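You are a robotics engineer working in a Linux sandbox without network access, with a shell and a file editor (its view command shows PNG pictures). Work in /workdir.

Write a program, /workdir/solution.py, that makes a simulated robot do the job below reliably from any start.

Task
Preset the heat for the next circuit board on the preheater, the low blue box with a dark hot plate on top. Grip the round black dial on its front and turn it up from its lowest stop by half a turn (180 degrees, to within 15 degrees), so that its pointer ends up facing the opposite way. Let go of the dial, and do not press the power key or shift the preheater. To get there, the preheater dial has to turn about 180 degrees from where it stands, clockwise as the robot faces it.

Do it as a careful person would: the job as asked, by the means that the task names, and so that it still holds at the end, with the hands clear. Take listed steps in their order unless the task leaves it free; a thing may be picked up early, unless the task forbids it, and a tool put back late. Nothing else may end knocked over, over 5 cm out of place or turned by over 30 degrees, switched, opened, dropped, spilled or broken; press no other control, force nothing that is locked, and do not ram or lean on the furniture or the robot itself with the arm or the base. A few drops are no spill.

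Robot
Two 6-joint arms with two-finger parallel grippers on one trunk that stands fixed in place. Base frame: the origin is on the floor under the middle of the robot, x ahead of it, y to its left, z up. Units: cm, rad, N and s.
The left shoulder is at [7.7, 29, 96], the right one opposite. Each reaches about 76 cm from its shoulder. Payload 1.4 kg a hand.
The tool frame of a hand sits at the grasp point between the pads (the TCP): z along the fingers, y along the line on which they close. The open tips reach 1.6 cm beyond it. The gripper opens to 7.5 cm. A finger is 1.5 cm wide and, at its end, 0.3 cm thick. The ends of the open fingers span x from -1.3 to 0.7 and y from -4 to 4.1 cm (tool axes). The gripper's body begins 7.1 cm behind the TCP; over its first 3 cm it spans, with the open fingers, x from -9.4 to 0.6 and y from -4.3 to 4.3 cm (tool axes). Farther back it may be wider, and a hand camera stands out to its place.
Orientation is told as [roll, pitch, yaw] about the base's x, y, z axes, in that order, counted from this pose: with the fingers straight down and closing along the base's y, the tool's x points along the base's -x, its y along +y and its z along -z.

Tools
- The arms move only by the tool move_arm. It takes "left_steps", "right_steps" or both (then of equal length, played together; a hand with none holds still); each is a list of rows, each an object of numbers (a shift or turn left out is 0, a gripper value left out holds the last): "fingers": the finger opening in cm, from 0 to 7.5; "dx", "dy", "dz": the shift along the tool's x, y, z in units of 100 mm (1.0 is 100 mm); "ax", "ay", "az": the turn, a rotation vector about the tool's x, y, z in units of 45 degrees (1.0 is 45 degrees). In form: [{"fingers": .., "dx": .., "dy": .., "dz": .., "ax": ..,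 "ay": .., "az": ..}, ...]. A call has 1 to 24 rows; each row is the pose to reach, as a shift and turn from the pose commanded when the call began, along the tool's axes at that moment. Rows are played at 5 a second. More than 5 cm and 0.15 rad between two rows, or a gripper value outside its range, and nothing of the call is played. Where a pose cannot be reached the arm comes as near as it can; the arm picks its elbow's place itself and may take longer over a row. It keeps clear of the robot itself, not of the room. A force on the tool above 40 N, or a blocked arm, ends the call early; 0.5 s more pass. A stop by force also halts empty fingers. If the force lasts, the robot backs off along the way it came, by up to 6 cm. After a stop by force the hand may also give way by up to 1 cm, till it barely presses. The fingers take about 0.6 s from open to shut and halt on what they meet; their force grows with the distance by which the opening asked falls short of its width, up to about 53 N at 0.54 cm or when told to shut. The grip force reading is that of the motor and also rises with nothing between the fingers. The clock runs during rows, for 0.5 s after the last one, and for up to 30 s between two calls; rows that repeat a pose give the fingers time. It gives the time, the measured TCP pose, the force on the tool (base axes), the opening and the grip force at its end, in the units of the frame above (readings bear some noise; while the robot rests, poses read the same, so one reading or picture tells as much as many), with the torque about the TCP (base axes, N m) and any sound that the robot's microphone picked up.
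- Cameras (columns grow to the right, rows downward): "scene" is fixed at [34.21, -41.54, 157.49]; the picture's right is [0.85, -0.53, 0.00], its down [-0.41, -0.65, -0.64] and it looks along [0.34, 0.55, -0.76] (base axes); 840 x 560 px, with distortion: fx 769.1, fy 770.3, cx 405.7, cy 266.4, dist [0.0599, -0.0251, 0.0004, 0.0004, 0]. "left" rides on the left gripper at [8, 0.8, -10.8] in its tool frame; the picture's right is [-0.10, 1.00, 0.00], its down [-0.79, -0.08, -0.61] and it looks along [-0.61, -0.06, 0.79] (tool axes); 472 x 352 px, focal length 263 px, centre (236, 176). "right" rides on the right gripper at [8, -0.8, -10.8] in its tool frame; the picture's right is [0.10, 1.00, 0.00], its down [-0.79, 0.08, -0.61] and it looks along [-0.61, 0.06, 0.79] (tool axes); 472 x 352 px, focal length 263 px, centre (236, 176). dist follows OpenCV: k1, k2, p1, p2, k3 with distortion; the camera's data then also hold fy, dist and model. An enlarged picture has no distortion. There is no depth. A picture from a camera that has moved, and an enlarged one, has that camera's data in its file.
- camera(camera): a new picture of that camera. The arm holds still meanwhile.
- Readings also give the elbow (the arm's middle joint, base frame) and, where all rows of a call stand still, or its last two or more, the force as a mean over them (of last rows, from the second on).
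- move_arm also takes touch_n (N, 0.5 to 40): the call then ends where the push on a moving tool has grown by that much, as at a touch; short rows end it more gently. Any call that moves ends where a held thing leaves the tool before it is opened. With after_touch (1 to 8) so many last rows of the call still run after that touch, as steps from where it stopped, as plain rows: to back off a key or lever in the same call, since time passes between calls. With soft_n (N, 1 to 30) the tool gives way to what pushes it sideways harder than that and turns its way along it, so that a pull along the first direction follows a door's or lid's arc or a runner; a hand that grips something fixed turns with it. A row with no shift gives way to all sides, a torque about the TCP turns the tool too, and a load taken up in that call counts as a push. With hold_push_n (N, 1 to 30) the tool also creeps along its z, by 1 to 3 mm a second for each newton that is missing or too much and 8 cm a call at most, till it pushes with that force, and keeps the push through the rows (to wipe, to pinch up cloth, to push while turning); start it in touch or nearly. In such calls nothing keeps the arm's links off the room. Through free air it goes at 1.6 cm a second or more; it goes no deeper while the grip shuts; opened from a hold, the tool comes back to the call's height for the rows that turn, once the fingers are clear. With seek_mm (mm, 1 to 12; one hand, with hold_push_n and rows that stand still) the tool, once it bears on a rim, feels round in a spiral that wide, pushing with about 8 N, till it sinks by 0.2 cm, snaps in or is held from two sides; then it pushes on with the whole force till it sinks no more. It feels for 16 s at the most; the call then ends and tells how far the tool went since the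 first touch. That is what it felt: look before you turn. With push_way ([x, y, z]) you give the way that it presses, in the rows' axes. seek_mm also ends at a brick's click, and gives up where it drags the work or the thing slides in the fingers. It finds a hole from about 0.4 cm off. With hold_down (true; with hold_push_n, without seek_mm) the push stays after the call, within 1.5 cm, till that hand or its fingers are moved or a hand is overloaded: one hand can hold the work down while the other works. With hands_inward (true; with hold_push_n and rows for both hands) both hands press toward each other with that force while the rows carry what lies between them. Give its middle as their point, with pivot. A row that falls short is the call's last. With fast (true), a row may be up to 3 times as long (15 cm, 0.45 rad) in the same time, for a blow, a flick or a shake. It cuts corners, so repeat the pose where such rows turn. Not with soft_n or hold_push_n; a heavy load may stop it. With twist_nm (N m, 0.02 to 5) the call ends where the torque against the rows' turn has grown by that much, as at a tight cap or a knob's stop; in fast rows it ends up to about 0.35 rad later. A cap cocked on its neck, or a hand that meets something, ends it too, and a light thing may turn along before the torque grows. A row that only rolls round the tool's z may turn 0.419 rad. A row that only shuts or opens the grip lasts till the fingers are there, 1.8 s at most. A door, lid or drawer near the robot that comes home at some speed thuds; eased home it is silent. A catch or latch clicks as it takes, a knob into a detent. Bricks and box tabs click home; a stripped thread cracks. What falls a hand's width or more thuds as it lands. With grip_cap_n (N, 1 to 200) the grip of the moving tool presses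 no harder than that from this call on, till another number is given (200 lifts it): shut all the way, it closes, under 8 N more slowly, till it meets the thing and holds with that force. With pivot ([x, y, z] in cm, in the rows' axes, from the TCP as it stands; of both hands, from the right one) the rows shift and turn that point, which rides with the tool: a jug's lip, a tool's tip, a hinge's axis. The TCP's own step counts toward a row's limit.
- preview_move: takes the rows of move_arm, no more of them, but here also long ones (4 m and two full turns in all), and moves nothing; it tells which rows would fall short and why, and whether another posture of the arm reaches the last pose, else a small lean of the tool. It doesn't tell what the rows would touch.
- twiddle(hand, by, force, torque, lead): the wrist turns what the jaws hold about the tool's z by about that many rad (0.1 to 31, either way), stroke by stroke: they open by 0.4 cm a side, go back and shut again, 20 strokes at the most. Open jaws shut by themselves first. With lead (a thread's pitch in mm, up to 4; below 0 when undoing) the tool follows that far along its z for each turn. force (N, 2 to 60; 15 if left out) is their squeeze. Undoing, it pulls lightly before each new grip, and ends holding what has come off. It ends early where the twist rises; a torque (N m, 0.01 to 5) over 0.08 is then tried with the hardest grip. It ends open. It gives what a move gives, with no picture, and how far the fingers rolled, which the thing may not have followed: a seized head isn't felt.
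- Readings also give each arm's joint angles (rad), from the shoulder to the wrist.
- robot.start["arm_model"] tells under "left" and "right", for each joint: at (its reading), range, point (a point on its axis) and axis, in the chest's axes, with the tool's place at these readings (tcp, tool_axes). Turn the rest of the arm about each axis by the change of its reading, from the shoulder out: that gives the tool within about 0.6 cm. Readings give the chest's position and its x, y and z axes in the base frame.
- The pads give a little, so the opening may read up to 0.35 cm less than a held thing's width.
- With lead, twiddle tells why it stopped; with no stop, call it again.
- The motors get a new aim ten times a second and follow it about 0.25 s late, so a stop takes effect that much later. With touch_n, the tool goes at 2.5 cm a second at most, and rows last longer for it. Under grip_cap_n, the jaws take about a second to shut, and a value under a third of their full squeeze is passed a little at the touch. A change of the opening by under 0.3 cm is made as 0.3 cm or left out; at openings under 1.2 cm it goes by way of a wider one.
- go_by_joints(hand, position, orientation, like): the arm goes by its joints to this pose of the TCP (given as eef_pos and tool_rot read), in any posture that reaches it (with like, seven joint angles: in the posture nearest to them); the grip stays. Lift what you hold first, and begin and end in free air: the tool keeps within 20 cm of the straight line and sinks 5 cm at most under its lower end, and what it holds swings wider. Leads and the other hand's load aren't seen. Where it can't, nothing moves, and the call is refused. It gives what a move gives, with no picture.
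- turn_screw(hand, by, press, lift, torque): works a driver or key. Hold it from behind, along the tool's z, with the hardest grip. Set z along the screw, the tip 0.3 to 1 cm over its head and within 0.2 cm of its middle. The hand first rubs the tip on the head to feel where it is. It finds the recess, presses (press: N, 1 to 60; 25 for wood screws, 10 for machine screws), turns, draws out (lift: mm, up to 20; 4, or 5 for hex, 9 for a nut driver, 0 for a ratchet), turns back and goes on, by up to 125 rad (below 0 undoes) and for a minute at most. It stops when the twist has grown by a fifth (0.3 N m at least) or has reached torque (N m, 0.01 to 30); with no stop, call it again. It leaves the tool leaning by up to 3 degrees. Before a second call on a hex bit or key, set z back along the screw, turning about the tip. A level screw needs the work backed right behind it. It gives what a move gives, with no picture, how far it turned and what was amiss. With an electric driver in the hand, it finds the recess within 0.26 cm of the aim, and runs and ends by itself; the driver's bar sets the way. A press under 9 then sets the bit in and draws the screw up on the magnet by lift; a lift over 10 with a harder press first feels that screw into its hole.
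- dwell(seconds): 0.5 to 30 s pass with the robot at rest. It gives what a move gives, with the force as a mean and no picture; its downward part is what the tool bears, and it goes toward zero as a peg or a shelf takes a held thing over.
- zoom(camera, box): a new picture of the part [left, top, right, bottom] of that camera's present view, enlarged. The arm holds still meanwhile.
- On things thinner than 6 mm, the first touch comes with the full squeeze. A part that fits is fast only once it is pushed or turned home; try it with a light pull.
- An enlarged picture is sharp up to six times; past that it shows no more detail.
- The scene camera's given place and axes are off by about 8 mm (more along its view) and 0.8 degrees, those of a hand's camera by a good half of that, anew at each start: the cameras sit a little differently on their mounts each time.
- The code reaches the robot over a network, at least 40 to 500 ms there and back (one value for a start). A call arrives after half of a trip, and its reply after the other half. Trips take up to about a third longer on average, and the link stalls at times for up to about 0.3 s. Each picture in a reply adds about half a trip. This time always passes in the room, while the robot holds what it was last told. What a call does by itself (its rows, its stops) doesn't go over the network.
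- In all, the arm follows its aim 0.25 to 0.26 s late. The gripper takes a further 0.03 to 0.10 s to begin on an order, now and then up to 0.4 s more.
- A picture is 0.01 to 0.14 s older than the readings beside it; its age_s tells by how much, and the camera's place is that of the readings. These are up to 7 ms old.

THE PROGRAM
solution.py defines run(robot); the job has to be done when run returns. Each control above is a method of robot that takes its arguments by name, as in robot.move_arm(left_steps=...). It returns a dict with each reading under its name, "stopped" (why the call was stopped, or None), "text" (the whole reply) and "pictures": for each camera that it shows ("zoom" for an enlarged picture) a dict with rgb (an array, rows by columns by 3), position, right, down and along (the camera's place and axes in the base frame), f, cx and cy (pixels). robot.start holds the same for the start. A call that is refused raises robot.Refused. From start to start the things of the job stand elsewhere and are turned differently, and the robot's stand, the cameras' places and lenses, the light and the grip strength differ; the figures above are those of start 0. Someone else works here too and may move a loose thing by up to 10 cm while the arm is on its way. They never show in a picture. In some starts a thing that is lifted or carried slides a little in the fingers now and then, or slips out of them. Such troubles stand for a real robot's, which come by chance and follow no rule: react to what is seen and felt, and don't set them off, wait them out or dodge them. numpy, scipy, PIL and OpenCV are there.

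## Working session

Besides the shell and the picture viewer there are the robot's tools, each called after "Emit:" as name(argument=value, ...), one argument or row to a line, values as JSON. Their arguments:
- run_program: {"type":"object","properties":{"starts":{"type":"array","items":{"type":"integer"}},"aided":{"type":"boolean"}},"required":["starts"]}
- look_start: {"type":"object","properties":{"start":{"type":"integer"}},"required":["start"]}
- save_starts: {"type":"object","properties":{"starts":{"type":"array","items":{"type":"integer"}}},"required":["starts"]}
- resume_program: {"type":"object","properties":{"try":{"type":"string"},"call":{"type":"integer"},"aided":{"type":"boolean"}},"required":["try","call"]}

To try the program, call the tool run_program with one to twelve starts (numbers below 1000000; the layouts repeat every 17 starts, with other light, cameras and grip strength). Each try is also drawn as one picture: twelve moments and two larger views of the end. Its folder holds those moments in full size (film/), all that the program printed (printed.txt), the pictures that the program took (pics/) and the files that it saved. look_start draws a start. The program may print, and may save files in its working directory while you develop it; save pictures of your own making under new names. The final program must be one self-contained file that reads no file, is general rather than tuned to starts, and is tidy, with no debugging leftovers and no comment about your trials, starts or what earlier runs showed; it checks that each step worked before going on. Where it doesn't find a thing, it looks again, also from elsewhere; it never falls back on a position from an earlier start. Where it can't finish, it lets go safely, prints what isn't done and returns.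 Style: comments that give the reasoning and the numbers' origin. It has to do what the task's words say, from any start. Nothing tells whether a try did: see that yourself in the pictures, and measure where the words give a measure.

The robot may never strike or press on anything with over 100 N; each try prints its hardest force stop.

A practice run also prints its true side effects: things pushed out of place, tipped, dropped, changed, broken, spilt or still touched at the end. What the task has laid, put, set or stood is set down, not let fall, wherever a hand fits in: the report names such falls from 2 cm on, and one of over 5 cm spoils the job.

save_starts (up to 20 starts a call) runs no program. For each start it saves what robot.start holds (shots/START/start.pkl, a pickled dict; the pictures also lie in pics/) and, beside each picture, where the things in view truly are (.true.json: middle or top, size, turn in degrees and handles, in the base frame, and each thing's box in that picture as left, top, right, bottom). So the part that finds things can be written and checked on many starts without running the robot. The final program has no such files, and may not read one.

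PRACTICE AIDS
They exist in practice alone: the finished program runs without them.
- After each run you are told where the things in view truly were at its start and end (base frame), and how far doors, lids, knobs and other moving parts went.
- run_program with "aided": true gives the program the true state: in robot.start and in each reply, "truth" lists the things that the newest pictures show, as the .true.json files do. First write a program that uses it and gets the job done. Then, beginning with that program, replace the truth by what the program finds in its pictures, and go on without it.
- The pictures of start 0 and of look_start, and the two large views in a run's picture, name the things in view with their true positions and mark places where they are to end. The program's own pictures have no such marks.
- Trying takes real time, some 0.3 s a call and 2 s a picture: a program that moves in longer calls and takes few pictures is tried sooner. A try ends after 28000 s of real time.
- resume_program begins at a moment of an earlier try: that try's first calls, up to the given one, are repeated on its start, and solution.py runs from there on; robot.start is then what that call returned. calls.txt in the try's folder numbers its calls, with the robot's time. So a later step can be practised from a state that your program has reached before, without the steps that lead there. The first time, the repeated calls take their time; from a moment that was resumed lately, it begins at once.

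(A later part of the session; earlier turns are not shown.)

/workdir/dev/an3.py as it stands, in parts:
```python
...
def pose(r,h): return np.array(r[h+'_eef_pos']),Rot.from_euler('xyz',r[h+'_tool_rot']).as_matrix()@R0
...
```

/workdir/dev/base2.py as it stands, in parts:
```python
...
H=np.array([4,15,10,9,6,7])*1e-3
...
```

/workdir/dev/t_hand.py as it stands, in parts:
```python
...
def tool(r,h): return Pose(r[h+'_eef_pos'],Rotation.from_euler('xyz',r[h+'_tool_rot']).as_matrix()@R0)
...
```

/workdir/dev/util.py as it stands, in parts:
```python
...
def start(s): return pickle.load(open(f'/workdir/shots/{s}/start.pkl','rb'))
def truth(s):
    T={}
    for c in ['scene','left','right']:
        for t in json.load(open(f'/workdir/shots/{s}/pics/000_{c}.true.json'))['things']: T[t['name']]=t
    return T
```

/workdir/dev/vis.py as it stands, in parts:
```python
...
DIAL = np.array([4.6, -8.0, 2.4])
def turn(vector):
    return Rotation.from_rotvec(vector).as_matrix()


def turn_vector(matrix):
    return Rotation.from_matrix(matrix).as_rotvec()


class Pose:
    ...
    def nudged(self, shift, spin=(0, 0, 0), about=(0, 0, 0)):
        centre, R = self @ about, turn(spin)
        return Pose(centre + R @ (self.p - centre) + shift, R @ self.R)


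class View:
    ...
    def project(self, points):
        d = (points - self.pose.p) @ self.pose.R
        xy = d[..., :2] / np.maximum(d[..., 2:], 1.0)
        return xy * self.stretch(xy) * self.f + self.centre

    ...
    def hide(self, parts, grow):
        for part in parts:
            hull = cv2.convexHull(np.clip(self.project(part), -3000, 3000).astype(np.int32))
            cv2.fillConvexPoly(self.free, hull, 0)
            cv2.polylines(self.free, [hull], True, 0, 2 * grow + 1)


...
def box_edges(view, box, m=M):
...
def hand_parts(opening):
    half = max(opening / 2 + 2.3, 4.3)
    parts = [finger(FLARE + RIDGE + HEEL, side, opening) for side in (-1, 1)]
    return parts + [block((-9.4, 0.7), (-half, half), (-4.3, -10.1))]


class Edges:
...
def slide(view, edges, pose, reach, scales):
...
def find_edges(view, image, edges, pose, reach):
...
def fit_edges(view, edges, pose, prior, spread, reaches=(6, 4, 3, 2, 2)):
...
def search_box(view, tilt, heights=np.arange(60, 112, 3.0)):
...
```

View /tmp/o.png

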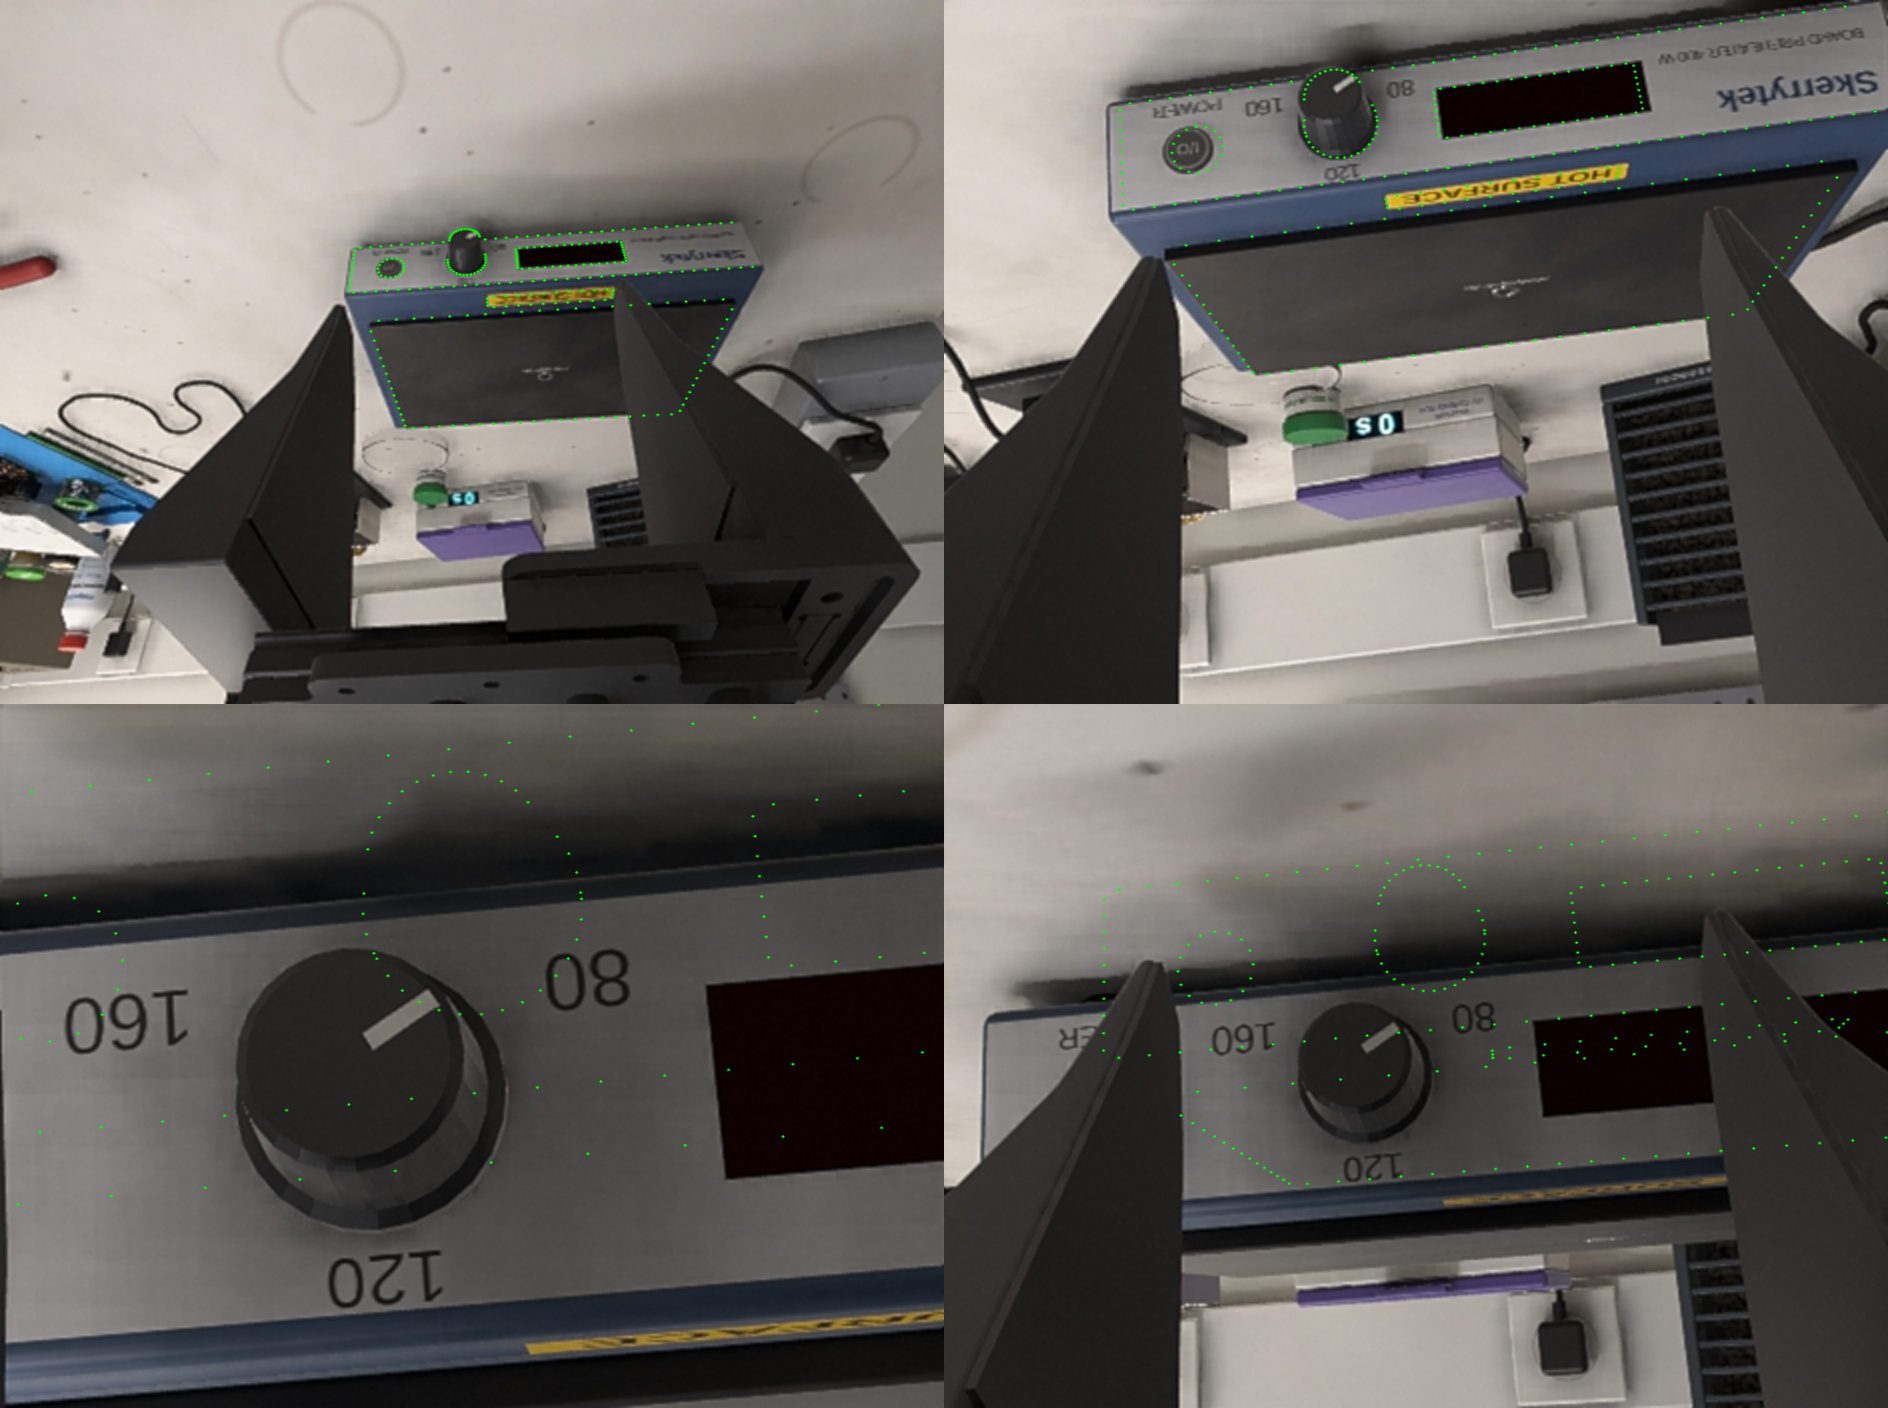

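```bash
cd /workdir/dev; cat > ba.py <<'EOF'
from vis import *
from t_hand import tool,draw
from util import start,truth
import pickle,glob,sys
from scipy.optimize import least_squares
np.set_printoptions(precision=2,suppress=True,linewidth=220)
def robust(v,B,m,reach=30):
    k=v.f[0]/263;best=None
    E=Edges(box_edges(v,B,m))
    for sc in (0.9,0.93,0.96,0.98,1,1.02,1.04):
        B1=slide(v,E,B,reach*min(k,2),(sc,))
        B2,c=fit_edges(v,Edges(box_edges(v,B1,m)),B1,B,(3,0.1),(8,6,4,3,2,2) if k<1.5 else (14,10,6,4,3,3))
        n=sum(a for a,b in c.values())
        if best is None or n>best[0]: best=(n,B2,c)
    return best[1:]
if __name__=='__main__':
  obs=[]
  for s in (13,4,33):
    L=pickle.load(open(f'../runs/006_start{s}/log.pkl','rb'))
    b=[t for t in L[0][3] if t['name']=='board preheater'][0]
    T=Pose(np.array(b['centre'])-2.5*Z,turn(np.radians(b['yaw'])*Z));B=None
    for tag,p,r,t in L:
        v=View(p);H=tool(r,'left');w=r['left_gripper_width']
        v.hide([H@q for q in hand_parts(w)],int(p['f']/263*10))
        if tag in('high','mid'): sc,B=search_box(v,0.06)
        B,c=robust(v,B,M)
        print(s,tag,B@DIAL-T@DIAL,np.degrees(turn_vector(B.R@T.R.T)),' '.join(f'{k}:{a}/{b}' for k,(a,b) in c.items()))
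        obs.append((s,tag,v,B,T))
  pickle.dump(obs,open('obs.pkl','wb'))
EOF
time python ba.py
```

```text
13 high [ 3.   -3.08  4.48] [-3.87 -8.96 -1.4 ] dial:32/37 display:32/37 key:11/16 label:12/19 panel:58/62 panel_r:5/9 plate_b:13/13 plate_f:15/15 plate_s:17/17
13 mid [ 0.38 -1.25  0.98] [-0.92 -3.98 -0.8 ] dial:27/37 display:44/44 key:8/16 label:18/26 panel:65/69 panel_r:1/10 plate_b:15/15 plate_f:19/19 plate_s:15/18
13 midz [ 0.45 -1.57  2.02] [-1.54 -4.38 -0.45] dial:18/37 display:22/44 key:11/16 label:11/26 panel:32/65 panel_r:9/9 plate_b:15/15 plate_f:16/16 plate_s:15/15
13 tips75 [ 1.33 -1.87  3.25] [-2.55 -6.43 -0.3 ] dial:16/37 display:8/26 key:3/9 panel:36/36 panel_r:0/0 plate_f:9/9
13 tips3 [ 1.08 -1.59  3.25] [-1.99 -9.96  5.55] dial:16/26 display:5/6 key:0/0 panel:9/9 panel_r:0/0 plate_f:0/0
13 near [ 0.6  -1.29  2.54] [ -1.51 -10.02   4.31] dial:26/37 display:17/17 key:0/0 panel:32/43 panel_r:0/0 plate_f:1/2
13 nearz [-0.46 -1.13  2.62] [-2.26 -4.5  -2.12] dial:24/36 display:8/16 key:0/0 panel:12/23 panel_r:0/0 plate_f:0/0
13 nearz2 [-0.48 -1.11  2.62] [-1.71 -4.52 -2.27] dial:32/37 display:13/17 key:0/0 panel:8/26 panel_r:0/2 plate_f:0/0
13 phi15 [ 0.06 -1.42  2.54] [-3.49 -7.7  -2.76] dial:23/33 display:15/23 key:0/0 panel:38/41 panel_r:2/2 plate_f:4/7
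13 phi30 [ 0.28 -1.28  2.34] [-3.06 -5.77 -1.01] dial:12/37 display:28/28 key:0/0 panel:45/45 panel_r:0/0 plate_f:9/9
13 phi15 [ 0.14 -1.36  2.52] [ -3.74 -11.09  -0.56] dial:22/37 display:24/25 key:0/0 panel:45/45 panel_r:0/1 plate_f:0/8
13 phi0 [ 0.22 -1.19  2.74] [ -3.51 -11.79  -1.28] dial:17/25 display:18/18 key:0/0 panel:41/43 panel_r:2/8 plate_f:0/5
13 phi-15 [ 0.19 -1.16  2.59] [ -3.13 -11.94  -1.82] dial:15/20 display:9/9 key:6/9 panel:30/34 panel_r:1/10 plate_f:0/2
13 phi-30 [-0.14 -1.09  2.41] [ -3.42 -17.68  -0.7 ] dial:10/16 display:11/13 key:13/16 panel:32/32 panel_r:0/10 plate_f:0/2
13 phi-15 [ 0.16 -1.03  2.68] [ -3.5  -15.42  -1.01] dial:12/18 display:13/13 key:10/11 label:0/1 panel:39/39 panel_r:1/10 plate_b:0/0 plate_f:0/3 plate_s:0/4
13 phi0 [ 0.23 -1.21  2.53] [ -3.58 -13.23  -0.73] dial:13/23 display:17/17 key:0/0 label:0/0 panel:41/41 panel_r:2/9 plate_b:0/0 plate_f:0/5 plate_s:3/12
4 high [ 1.07 -1.84 -0.03] [-1.06 -3.65 -1.84] dial:33/38 display:27/34 key:10/16 label:11/17 panel:60/62 panel_r:0/10 plate_b:13/13 plate_f:13/13 plate_s:14/16
4 mid [ 1.24 -1.3   0.7 ] [-1.48 -4.9  -1.24] dial:20/38 display:44/44 key:6/16 label:19/26 panel:69/69 panel_r:0/10 plate_b:0/13 plate_f:20/20 plate_s:21/28
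4 midz [ 0.84 -0.74  0.96] [ 0.19 -3.93 -0.91] dial:2/11 display:2/16 key:4/7 label:15/26 panel:29/29 panel_r:5/5 plate_b:14/14 plate_f:17/17 plate_s:19/20
4 tips75 [ 0.56 -2.17  0.74] [-1.   -4.17 -4.08] dial:10/36 display:6/22 key:16/16 panel:33/37 panel_r:0/0 plate_f:12/12
4 tips3 [ 0.75 -1.79  0.92] [-3.02 -7.07  2.4 ] dial:22/36 display:19/19 key:0/0 panel:19/20 panel_r:0/1 plate_f:0/4
4 near [ 0.8  -1.74  0.68] [-2.18 -5.02 -0.85] dial:16/38 display:16/21 key:0/6 panel:50/50 panel_r:0/0 plate_f:11/11
4 nearz [ 0.86 -1.87  0.66] [-1.37 -4.57 -0.14] dial:4/36 display:9/14 key:0/6 panel:28/28 panel_r:0/0 plate_f:8/8
4 nearz2 [ 0.57 -1.51  0.74] [-3.4  -7.13  2.79] dial:22/38 display:15/16 key:0/6 panel:24/30 panel_r:0/1 plate_f:0/8
4 phi15 [ 0.63 -2.05  0.95] [-2.04 -4.47 -1.21] dial:18/36 display:18/26 key:0/0 panel:47/47 panel_r:0/2 plate_f:12/12
4 phi30 [ 0.58 -2.1   1.26] [-1.95 -4.15 -0.8 ] dial:24/38 display:21/29 key:0/0 panel:52/52 panel_r:0/0 plate_f:12/12
4 phi15 [ 0.69 -1.95  1.03] [-2.2  -4.75 -1.13] dial:20/37 display:19/27 key:0/0 panel:49/49 panel_r:0/3 plate_f:12/12
4 phi0 [ 0.51 -1.65  0.86] [-4.49 -6.77 -0.43] dial:22/38 display:23/23 key:0/4 panel:49/49 panel_r:0/10 plate_f:0/10
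4 phi-15 [ 0.47 -1.17  0.56] [-5.8  -7.65 -0.85] dial:17/38 display:17/17 key:4/11 panel:50/50 panel_r:0/10 plate_f:0/7
4 phi-30 [ 0.28 -1.55  0.14] [-2.15 -4.97 -2.29] dial:17/37 display:0/1 key:15/16 panel:41/43 panel_r:0/10 plate_f:7/7
4 phi-15 [ 0.22 -0.92  0.67] [-5.03 -6.26 -2.9 ] dial:24/39 display:17/18 key:9/13 panel:41/51 panel_r:0/10 plate_f:0/6
4 phi0 [ 0.72 -1.69  0.65] [-2.09 -4.82 -1.47] dial:20/38 display:14/22 key:1/3 panel:48/48 panel_r:0/10 plate_f:10/10
33 high [ 0.65 -0.59 -0.47] [-0.83  0.11  0.4 ] dial:33/37 display:43/44 key:13/16 label:13/19 panel:52/67 panel_r:8/10 plate_b:13/13 plate_f:16/16 plate_s:19/19
33 mid [ 0.7  -0.64  0.02] [-1.18  0.29  0.42] dial:30/37 display:39/44 key:12/16 label:16/26 panel:40/69 panel_r:9/10 plate_b:16/16 plate_f:20/20 plate_s:24/28
33 midz [ 0.4  -0.55  0.11] [-1.15  0.29  0.36] dial:0/0 display:0/0 key:1/4 label:19/26 panel:17/18 panel_r:4/4 plate_b:16/16 plate_f:18/18 plate_s:19/21
33 tips75 [ 1.74 -0.86 -0.04] [-1.79 -0.5  -2.29] dial:7/39 display:6/21 key:16/16 panel:35/37 panel_r:0/0 plate_f:11/11
33 tips3 [ 0.49 -0.4   0.34] [-2.52 -4.35 -0.67] dial:24/37 display:23/23 key:0/0 panel:15/23 panel_r:3/3 plate_f:0/5
33 near [ 0.38 -0.41  0.31] [-3.07 -6.29 -1.59] dial:23/38 display:30/30 key:4/4 panel:48/58 panel_r:2/2 plate_f:0/13
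33 nearz [ 0.98 -0.49  0.12] [-1.21 -3.27  4.32] dial:15/36 display:9/14 key:0/6 panel:17/18 panel_r:0/0 plate_f:0/8
33 nearz2 [ 0.93 -0.49  0.15] [-0.67 -4.5   4.  ] dial:19/36 display:14/19 key:0/6 panel:29/35 panel_r:0/2 plate_f:0/9
33 phi15 [ 1.3  -0.45  0.04] [-1.53 -1.01  0.09] dial:18/37 display:25/32 key:0/0 panel:56/56 panel_r:0/4 plate_f:13/13
33 phi30 [ 1.42 -0.14 -0.09] [-1.51 -0.96  0.42] dial:17/38 display:27/37 key:0/0 panel:52/52 panel_r:0/0 plate_f:14/14
33 phi15 [ 1.48 -0.18  0.04] [-1.62 -0.99  0.29] dial:18/38 display:25/33 key:0/0 panel:56/56 panel_r:0/3 plate_f:12/12
33 phi0 [ 0.74 -0.43  0.32] [-2.52 -3.66 -1.33] dial:28/38 display:20/28 key:3/5 panel:53/57 panel_r:10/10 plate_f:0/11
33 phi-15 [ 1.25 -0.54  0.2 ] [-1.84 -1.23 -1.44] dial:20/38 display:12/20 key:8/9 panel:54/54 panel_r:7/10 plate_f:7/7
33 phi-30 [ 1.19 -0.57  0.27] [-1.69 -0.93 -1.7 ] dial:18/38 display:3/6 key:16/16 panel:45/45 panel_r:7/10 plate_f:6/6
33 phi-15 [ 1.05 -0.75  0.26] [-1.77 -0.91 -1.69] dial:19/38 display:14/21 key:11/11 panel:54/54 panel_r:7/10 plate_f:8/8
33 phi0 [ 0.53 -0.43  0.35] [-2.67 -4.88 -1.14] dial:23/38 display:26/27 key:0/1 panel:47/52 panel_r:9/9 plate_f:0/11
real	0m22.282s
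user	0m23.293s
sys	0m2.437s
```

```bash
cd /workdir/dev; python -c "
import pickle,numpy as np
np.set_printoptions(precision=3,suppress=True,linewidth=220)
for s in (13,4,33):
  L=pickle.load(open(f'../runs/006_start{s}/log.pkl','rb'))
  for tag,p,r,t in L[:8]:
    print(s,tag,r['t'],np.array(p['position']),np.array(p['along']),p['f'],p['cx'],p['cy'],p['age_s'],p.get('dist'),r['left_joint angles'])
"; cat ../runs/006_start13/calls.txt | head -30
```

```text
13 high 8.8 [ 35.     6.94 110.13] [ 0.862 -0.248 -0.443] 263.4 236.0 176.0 0.087 None [0.592, 0.723, 0.0, 0.597, 1.381, 1.705, 0.377]
13 mid 10.8 [ 29.23   9.77 102.92] [ 0.946 -0.239 -0.221] 263.4 236.0 176.0 0.112 None [0.668, 0.188, 0.0, 1.649, 0.675, 1.895, 0.353]
13 midz 10.8 [ 29.22   9.77 102.91] [ 0.945 -0.239 -0.221] 526.7 236.0 176.0 0.096 None [0.668, 0.188, 0.0, 1.649, 0.675, 1.895, 0.353]
13 tips75 12.7 [31.04  8.46 92.66] [ 0.962 -0.244 -0.125] 634.2 236.0 183.2 0.086 None [0.667, 0.284, 0.0, 1.946, 0.178, 1.901, 0.353]
13 tips3 14.4 [31.3   8.58 92.19] [ 0.959 -0.25  -0.134] 634.2 236.0 183.2 0.086 None [0.661, 0.304, 0.0, 1.943, 0.173, 1.894, 0.342]
13 near 17.8 [38.83  7.   91.95] [ 0.959 -0.252 -0.127] 263.4 236.0 176.0 0.103 None [0.585, 0.548, 0.0, 1.6, 0.244, 1.84, 0.284]
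13 nearz 17.8 [38.83  7.   91.95] [ 0.959 -0.252 -0.127] 1053.5 236.0 176.0 0.1 None [0.585, 0.548, 0.0, 1.6, 0.244, 1.84, 0.284]
13 nearz2 17.8 [38.84  7.   91.95] [ 0.959 -0.252 -0.127] 526.7 236.0 176.0 0.084 None [0.585, 0.548, 0.0, 1.6, 0.244, 1.84, 0.284]
4 high 9.2 [ 37.34  29.28 110.76] [ 0.404 -0.739 -0.539] 263.4 236.0 176.0 0.023 None [0.25, 0.351, 0.0, 1.189, 1.351, 1.333, -0.712]
4 mid 11.4 [ 36.15  31.18 101.48] [ 0.491 -0.862 -0.127] 263.4 236.0 176.0 0.023 None [0.096, 0.04, 0.0, 1.841, 0.7, 0.984, -0.724]
4 midz 11.4 [ 36.15  31.18 101.48] [ 0.491 -0.862 -0.128] 526.7 236.0 176.0 0.019 None [0.096, 0.04, 0.0, 1.841, 0.7, 0.984, -0.724]
4 tips75 13.2 [36.04 31.09 92.26] [ 0.488 -0.862 -0.135] 634.2 236.0 183.2 0.027 None [0.099, 0.134, 0.0, 2.117, 0.34, 0.986, -0.723]
4 tips3 15.0 [36.15 31.08 92.44] [ 0.49  -0.862 -0.129] 634.2 236.0 183.2 0.015 None [0.099, 0.127, 0.0, 2.119, 0.333, 0.986, -0.723]
4 near 18.3 [40.3  24.92 91.88] [ 0.488 -0.862 -0.135] 263.4 236.0 176.0 0.039 None [0.255, 0.311, 0.0, 1.927, 0.274, 1.075, -0.578]
4 nearz 18.3 [40.3  24.92 91.88] [ 0.488 -0.862 -0.135] 1053.5 236.0 176.0 0.021 None [0.255, 0.311, 0.0, 1.927, 0.274, 1.075, -0.578]
4 nearz2 18.3 [40.3  24.92 91.88] [ 0.488 -0.862 -0.135] 526.7 236.0 176.0 0.044 None [0.255, 0.311, 0.0, 1.927, 0.274, 1.075, -0.578]
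33 high 9.3 [ 30.54   6.88 110.67] [ 0.815 -0.199 -0.543] 263.4 236.0 176.0 0.028 None [0.646, 0.609, 0.0, 0.81, 1.422, 1.73, 0.447]
33 mid 12.2 [ 28.51   7.5  101.35] [ 0.963 -0.238 -0.129] 263.4 236.0 176.0 0.039 None [0.731, 0.162, 0.0, 1.737, 0.538, 1.95, 0.407]
33 midz 12.2 [ 28.51   7.5  101.35] [ 0.963 -0.238 -0.129] 526.7 236.0 176.0 0.023 None [0.731, 0.162, 0.0, 1.737, 0.538, 1.95, 0.407]
33 tips75 15.0 [28.39  7.45 92.02] [ 0.963 -0.233 -0.133] 634.2 236.0 183.2 0.025 None [0.731, 0.257, 0.0, 2.007, 0.18, 1.951, 0.415]
33 tips3 17.3 [28.44  7.37 92.36] [ 0.964 -0.228 -0.134] 634.2 236.0 183.2 0.016 None [0.733, 0.255, 0.0, 1.993, 0.197, 1.955, 0.419]
33 near 21.5 [35.8   5.98 91.83] [ 0.962 -0.237 -0.134] 263.4 236.0 176.0 0.021 None [0.641, 0.49, 0.0, 1.691, 0.237, 1.892, 0.339]
33 nearz 21.5 [35.81  5.98 91.83] [ 0.962 -0.237 -0.134] 1053.5 236.0 176.0 0.04 None [0.641, 0.49, 0.0, 1.691, 0.237, 1.892, 0.339]
33 nearz2 21.5 [35.81  5.97 91.83] [ 0.962 -0.237 -0.134] 526.7 236.0 176.0 0.031 None [0.641, 0.49, 0.0, 1.691, 0.237, 1.892, 0.339]
1 1.8 s move_arm
2 4.8 s move_arm
3 6.6 s move_arm
4 8.8 s move_arm
5 8.9 s camera
6 10.8 s move_arm
7 10.9 s camera
8 11.0 s zoom
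9 12.7 s move_arm
10 12.8 s zoom
11 14.4 s move_arm
12 14.5 s zoom
13 16.8 s move_arm
14 17.8 s move_arm
15 17.9 s camera
16 18.0 s zoom
17 18.2 s zoom
18 20.0 s move_arm
19 21.0 s move_arm
20 21.1 s camera
21 23.0 s move_arm
22 24.0 s move_arm
23 24.1 s camera
24 26.0 s move_arm
25 27.0 s move_arm
26 27.1 s camera
27 28.9 s move_arm
28 29.9 s move_arm
29 30.1 s camera
30 31.9 s move_arm
```

```bash
cd /workdir/dev; python -c "
import pickle,numpy as np,cv2
rows=[]
for s in (13,4,33):
  L=pickle.load(open(f'../runs/006_start{s}/log.pkl','rb'))
  o=[]
  for i,j in((1,2),(5,7)):
    a=cv2.resize(L[i][1]['rgb'][88:264,118:354],(472,352),interpolation=cv2.INTER_CUBIC).mean(2);b=L[j][1]['rgb'].mean(2)
    o.append(np.dstack([a,b,b]).astype(np.uint8))
  rows.append(np.hstack(o))
cv2.imwrite('/tmp/o.png',np.vstack(rows))
"; grep -v "^ " ../runs/006_start13/printed.txt | head -12 | cut -c1-250
```

```text
again t 17.8 err [ 0.04 -0.06  0.06] [-0.3 -0.1 -0.3] dq [-1. -1.  2. -5. -6. -2.] raw [ -7.  45.  -9. -38.   0.  -4.] F [-3.7, 1.0, 1.0] T [0.06, 0.0, 0.01] w 7.5 0.0  
15 t 20.0 err [-0.13 -0.   -0.08] [ 0.3  0.3 -0.4] dq [ 2. -0.  2.  4. -4. -5.] raw [ -2.  44.  -9. -29.  11. -15.] F [-6.5, 5.1, -0.3] T [-0.07, -0.1, 0.02] w 4.0 0.0  
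again t 21.0 err [0.18 0.05 0.05] [-0.3 -0.2  0.2] dq [-3.  2. -2. -4.  0.  2.] raw [ -5.  43.  -5. -39.  10.  -8.] F [-4.6, 3.0, -0.4] T [-0.03, 0.04, -0.06] w 4.0 0.0  
30 t 23.0 err [-0.15 -0.   -0.07] [ 0.4  0.4 -0.4] dq [ 2. -1.  1.  5. -3. -5.] raw [ -2.  44.  -8. -31.  13. -14.] F [-6.2, 9.1, -1.4] T [-0.1, 0.03, -0.08] w 4.0 0.1  
again t 24.0 err [ 0.22 -0.01  0.01] [-0.4 -0.3  0.2] dq [-3.  4. -4. -6. -1.  3.] raw [ -5.  41.  -4. -38.  13.  -8.] F [-5.0, 4.9, -0.4] T [-0.04, 0.06, -0.04] w 4.0 0.1  
15 t 26.0 err [-0.1   0.15  0.01] [ 0.5 -0.1  0.1] dq [ 2. -4.  7. -1.  9. -3.] raw [-10.  18.   6. -42.  -9.  -3.] F [4.8, -4.6, -0.7] T [0.07, 0.03, 0.02] w 4.0 0.0  
again t 27.0 err [ 0.12 -0.11  0.14] [-0.3 -0.1 -0. ] dq [-0.  2. -7.  1. -4. -1.] raw [ -8.  42.  -0. -43.  -4.  -3.] F [-4.0, 3.2, 0.2] T [0.07, -0.02, 0.0] w 4.0 0.1  
0 t 28.9 err [-0.09  0.07 -0.08] [-0.   0.3 -0.1] dq [-1. -1.  2.  4. -5. -0.] raw [ -8.  15.  11. -47.  -3.  -4.] F [3.8, -3.4, -0.5] T [0.06, 0.0, -0.01] w 4.0 0.1  
again t 29.9 err [ 0.04 -0.03  0.19] [-0.3 -0.3  0.1] dq [-1. -4.  1. -3. -1.  2.] raw [ -7.  19.  -8. -42.   5.  -6.] F [0.3, -0.4, -1.2] T [0.04, 0.05, -0.07] w 4.0 0.0  
-15 t 31.9 err [-0.05  0.05  0.01] [-0.2 -0.  -0.3] dq [-2. -2.  6. -5. -6. -4.] raw [ -6.  16.   7. -40.  -2.  -0.] F [3.9, -2.8, 0.0] T [0.08, 0.0, -0.01] w 4.0 0.1  
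again t 32.9 err [-0.2  -0.03 -0.21] [-0.1  0.5 -0.2] dq [ 1.  2.  4.  1. -4.  1.] raw [ -1.  42. -11. -28.   8.  -3.] F [-4.8, 2.6, -0.3] T [0.01, 0.03, 0.03] w 4.0 0.0  
-30 t 34.9 err [0.01 0.13 0.17] [ 0.1 -0.  -0.1] dq [-3. -5.  0.  6. -2. -4.] raw [ -6.  19.  11. -51.  -3.   3.] F [2.8, -2.3, -0.9] T [0.05, 0.04, 0.0] w 4.0 0.1  
```

View /tmp/o.png

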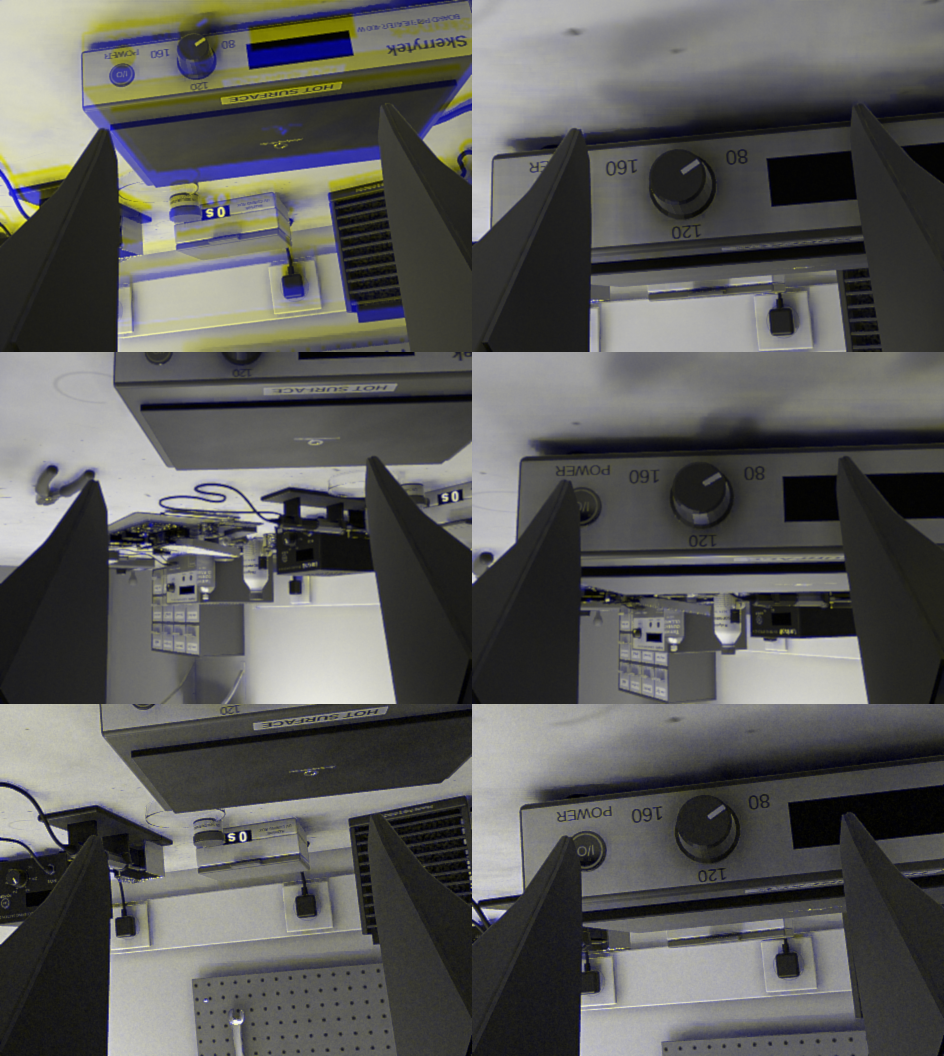

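```bash
cd /workdir/dev; cat > ba2.py <<'EOF'
from vis import *
from ba import robust
from t_hand import draw
from util import start,truth
import pickle,glob,sys
np.set_printoptions(precision=2,suppress=True,linewidth=220)
def adjust(obs,m,keys,reaches,prior=0.3):
    m0=dict(m)
    for reach in reaches:
        S=np.eye(len(keys))/prior**2;g=np.array([(m0[k]-m[k])/prior**2 for k in keys]);tot=0;n=0;back=[]
        for o in obs:
            v,B=o[2],o[3];k=max(1,v.f[0]/400) if o[1]!='scene' else 0.7
            E=Edges(box_edges(v,B,m));im=cv2.GaussianBlur(v.rgb,(0,0),0.7)
            found,normal,w=find_edges(v,im,E,B,reach*k)
            miss=lambda p,P=E.points:((v.project(p@P)-found)*normal).sum(1)
            e=miss(B);ab=E.points.mean(0)
            Jp=np.array([miss(B.nudged(d[:3],d[3:],ab))-e for d in 1e-5*np.eye(6)]).T/1e-5
            Jm=[]
            for key in keys:
                m2=dict(m);m2[key]+=1e-5;P=Edges(box_edges(v,B,m2)).points
                Jm.append((miss(B,P)-e)/1e-5 if P.shape==E.points.shape else 0*e)
            Jm=np.array(Jm).T
            W=np.sqrt(w)/(1+(2*e/(reach*k))**2)/k**0.5
            Jp*=W[:,None];Jm*=W[:,None];r=e*W
            A=np.linalg.inv(Jp.T@Jp+np.diag([.1,.1,.1,100,100,100]));C=Jp.T@Jm
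            S+=Jm.T@Jm-C.T@A@C;g+=-Jm.T@r+C.T@A@Jp.T@r
            back.append((A,C,Jp.T@r,ab));tot+=(r**2).sum();n+=(W**2).sum()
        dm=np.linalg.solve(S,g)
        for k,d in zip(keys,dm): m[k]+=d
        for o,(A,C,b,ab) in zip(obs,back):
            d=-A@(b+C@dm);o[3]=o[3].nudged(d[:3],d[3:],ab)
        print(reach,'rms %.3f n %.0f'%(np.sqrt(tot/n),n),flush=True)
    sd=np.sqrt(np.diag(np.linalg.inv(S)))*0.4
    print(' '.join(f'{k}={m[k]:.3f}({s:.3f})' for k,s in zip(keys,sd)))
    return m
if __name__=='__main__':
    obs=[list(o) for o in pickle.load(open('obs.pkl','rb'))]
    far=[o for o in obs if o[1] in('high','mid')]
    sc=[]
    for s in sorted(int(p.split('/')[-1]) for p in glob.glob('../shots/*')):
        b=truth(s)['board preheater'];T=Pose(np.array(b['centre'])-2.5*Z,turn(np.radians(b['yaw'])*Z))
        v=View(start(s)['pictures']['scene']);score,B=search_box(v,0.015)
        if score<0.75: continue
        B,c=fit_edges(v,Edges(box_edges(v,B)),B,Pose(B.p,turn(np.arctan2(B.R[1,0],B.R[0,0])*Z)),(3,0.02),(4,3,2,2))
        sc.append([s,'scene',v,B,T])
    m=dict(M);keys=[k for k in M if k not in('key_x','body_x','dy','top')]
    m=adjust(far+sc,m,keys,(4,4,3,3,2,2,2))
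    for o in obs:
        if o[1] not in('high','mid'): o[3]=robust(o[2],o[3],m,12)[0]
    m=adjust(obs+sc,m,keys,(6,6,6,5,5,4,4,3,3,2,2,2))
    pickle.dump((m,obs,sc),open('ba.pkl','wb'))
    for s,tag,v,B,T in obs: print(s,tag,B@DIAL-T@DIAL,np.degrees(turn_vector(B.R@T.R.T)))
    print('scene range ratio',np.mean([np.linalg.norm(B@DIAL-v.pose.p)/np.linalg.norm(T@DIAL-v.pose.p) for s,tag,v,B,T in sc]),len(sc))
EOF
time python ba2.py
```

```text
4 rms 0.374 n 10958
4 rms 0.264 n 11850
3 rms 0.232 n 11515
3 rms 0.231 n 11526
2 rms 0.198 n 10709
2 rms 0.197 n 10737
2 rms 0.195 n 10764
panel_x=11.261(0.006) panel_z0=0.847(0.004) panel_z1=4.255(0.004) dx0=-4.242(0.005) dx1=1.674(0.004) dz0=1.725(0.004) dz1=3.299(0.005) label_x=3.521(0.004) ly0=-7.459(0.004) ly1=-6.459(0.004) plate_x=10.510(0.006) py0=-5.851(0.003) py1=6.969(0.014) skirt_r=1.119(0.002) skirt_l=0.224(0.021) face_r=0.824(0.005) face_l=1.660(0.005) key_z=2.703(0.005) key_r=0.745(0.003) plate_z=5.017(0.010)
6 rms 0.391 n 16272
6 rms 0.357 n 16362
6 rms 0.356 n 16387
5 rms 0.316 n 16273
5 rms 0.314 n 16284
4 rms 0.283 n 16006
4 rms 0.281 n 16018
3 rms 0.252 n 15485
3 rms 0.250 n 15494
2 rms 0.215 n 14435
2 rms 0.211 n 14490
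2 rms 0.210 n 14509
panel_x=11.273(0.004) panel_z0=0.839(0.002) panel_z1=4.251(0.002) dx0=-4.255(0.004) dx1=1.668(0.002) dz0=1.717(0.002) dz1=3.339(0.002) label_x=3.515(0.004) ly0=-7.459(0.003) ly1=-6.461(0.003) plate_x=10.538(0.005) py0=-5.847(0.003) py1=6.990(0.013) skirt_r=1.150(0.001) skirt_l=0.145(0.013) face_r=0.863(0.003) face_l=1.630(0.004) key_z=2.656(0.003) key_r=0.747(0.002) plate_z=5.001(0.009)
13 high [ 2.56 -2.97  4.77] [-3.77 -8.38 -1.28]
13 mid [-0.24 -1.12  1.27] [-1.01 -3.37 -1.02]
13 midz [ 0.09 -1.44  2.16] [-1.39 -4.26 -0.62]
13 tips75 [-0.19 -1.33  3.3 ] [-2.09 -4.48  0.14]
13 tips3 [-0.23 -1.37  3.28] [-2.18 -4.77  0.64]
13 near [-0.16 -1.19  2.56] [-1.91 -4.79 -0.51]
13 nearz [-0.09 -1.22  2.55] [-1.98 -5.05 -0.42]
13 nearz2 [-0.11 -1.21  2.55] [-1.96 -5.08 -0.51]
13 phi15 [-0.34 -1.37  2.5 ] [-2.18 -4.32 -0.15]
13 phi30 [-0.8  -1.49  2.39] [-2.64 -4.04 -0.83]
13 phi15 [-0.36 -1.33  2.51] [-2.33 -4.47 -0.53]
13 phi0 [-0.12 -1.17  2.69] [-1.81 -5.05 -0.07]
13 phi-15 [-0.11 -1.13  2.52] [-1.3  -5.11 -0.13]
13 phi-30 [-0.23 -1.1   2.36] [-0.87 -5.33 -0.26]
13 phi-15 [-0.03 -1.02  2.64] [-1.31 -5.57 -0.04]
13 phi0 [-0.11 -1.17  2.51] [-1.73 -4.82 -0.13]
4 high [ 0.77 -1.34  0.46] [-0.43 -3.27 -1.64]
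4 mid [ 0.74 -0.66  1.04] [ 0.42 -3.84 -0.85]
4 midz [ 0.74 -0.66  1.04] [ 0.29 -3.85 -0.85]
4 tips75 [ 0.   -0.83  0.9 ] [ 0.76 -3.55 -1.14]
4 tips3 [ 0.03 -0.8   1.03] [ 0.82 -3.53 -1.  ]
4 near [ 0.1  -0.88  0.83] [ 0.06 -3.38 -1.35]
4 nearz [ 0.14 -0.98  0.8 ] [ 0.04 -3.5  -0.92]
4 nearz2 [ 0.12 -0.94  0.81] [ 0.09 -3.45 -1.09]
4 phi15 [-0.1  -1.13  1.08] [-0.11 -3.05 -1.66]
4 phi30 [-0.24 -1.2   1.37] [-0.07 -2.77 -1.4 ]
4 phi15 [-0.02 -1.09  1.18] [-0.03 -3.19 -1.45]
4 phi0 [ 0.06 -1.07  0.94] [ 0.09 -3.47 -1.36]
4 phi-15 [ 0.15 -0.72  0.6 ] [ 0.23 -3.78 -0.72]
4 phi-30 [ 0.05 -0.65  0.24] [ 0.25 -3.83 -0.61]
4 phi-15 [ 0.11 -0.76  0.61] [ 0.31 -3.65 -0.8 ]
4 phi0 [ 0.12 -0.86  0.78] [ 0.1  -3.49 -1.  ]
33 high [ 0.31 -0.53 -0.16] [-0.75  0.54  0.39]
33 mid [ 0.28 -0.55  0.2 ] [-1.08  0.54  0.31]
33 midz [ 0.28 -0.56  0.2 ] [-1.16  0.41  0.4 ]
33 tips75 [ 0.27 -0.32  0.16] [-0.98  1.35  0.43]
33 tips3 [ 0.19 -0.34  0.28] [-1.12  1.43  0.28]
33 near [ 0.23 -0.42  0.25] [-1.06  1.13  0.16]
33 nearz [ 0.29 -0.45  0.23] [-1.17  0.98  0.02]
33 nearz2 [ 0.26 -0.45  0.23] [-1.16  0.95 -0.19]
33 phi15 [ 0.21 -0.39  0.23] [-1.16  1.01  0.14]
33 phi30 [ 0.27 -0.14  0.1 ] [-1.19  1.03  0.24]
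33 phi15 [ 0.37 -0.15  0.22] [-1.23  1.02  0.49]
33 phi0 [ 0.3  -0.3   0.33] [-1.07  1.19  0.22]
33 phi-15 [ 0.41 -0.18  0.31] [-0.96  1.39  0.39]
33 phi-30 [ 0.33 -0.13  0.36] [-0.96  1.55  0.04]
33 phi-15 [ 0.24 -0.38  0.36] [-0.99  1.3   0.02]
33 phi0 [ 0.26 -0.41  0.31] [-1.02  1.24  0.22]
scene range ratio 1.000258196751362 33
real	2m56.747s
user	2m55.255s
sys	0m2.155s
```

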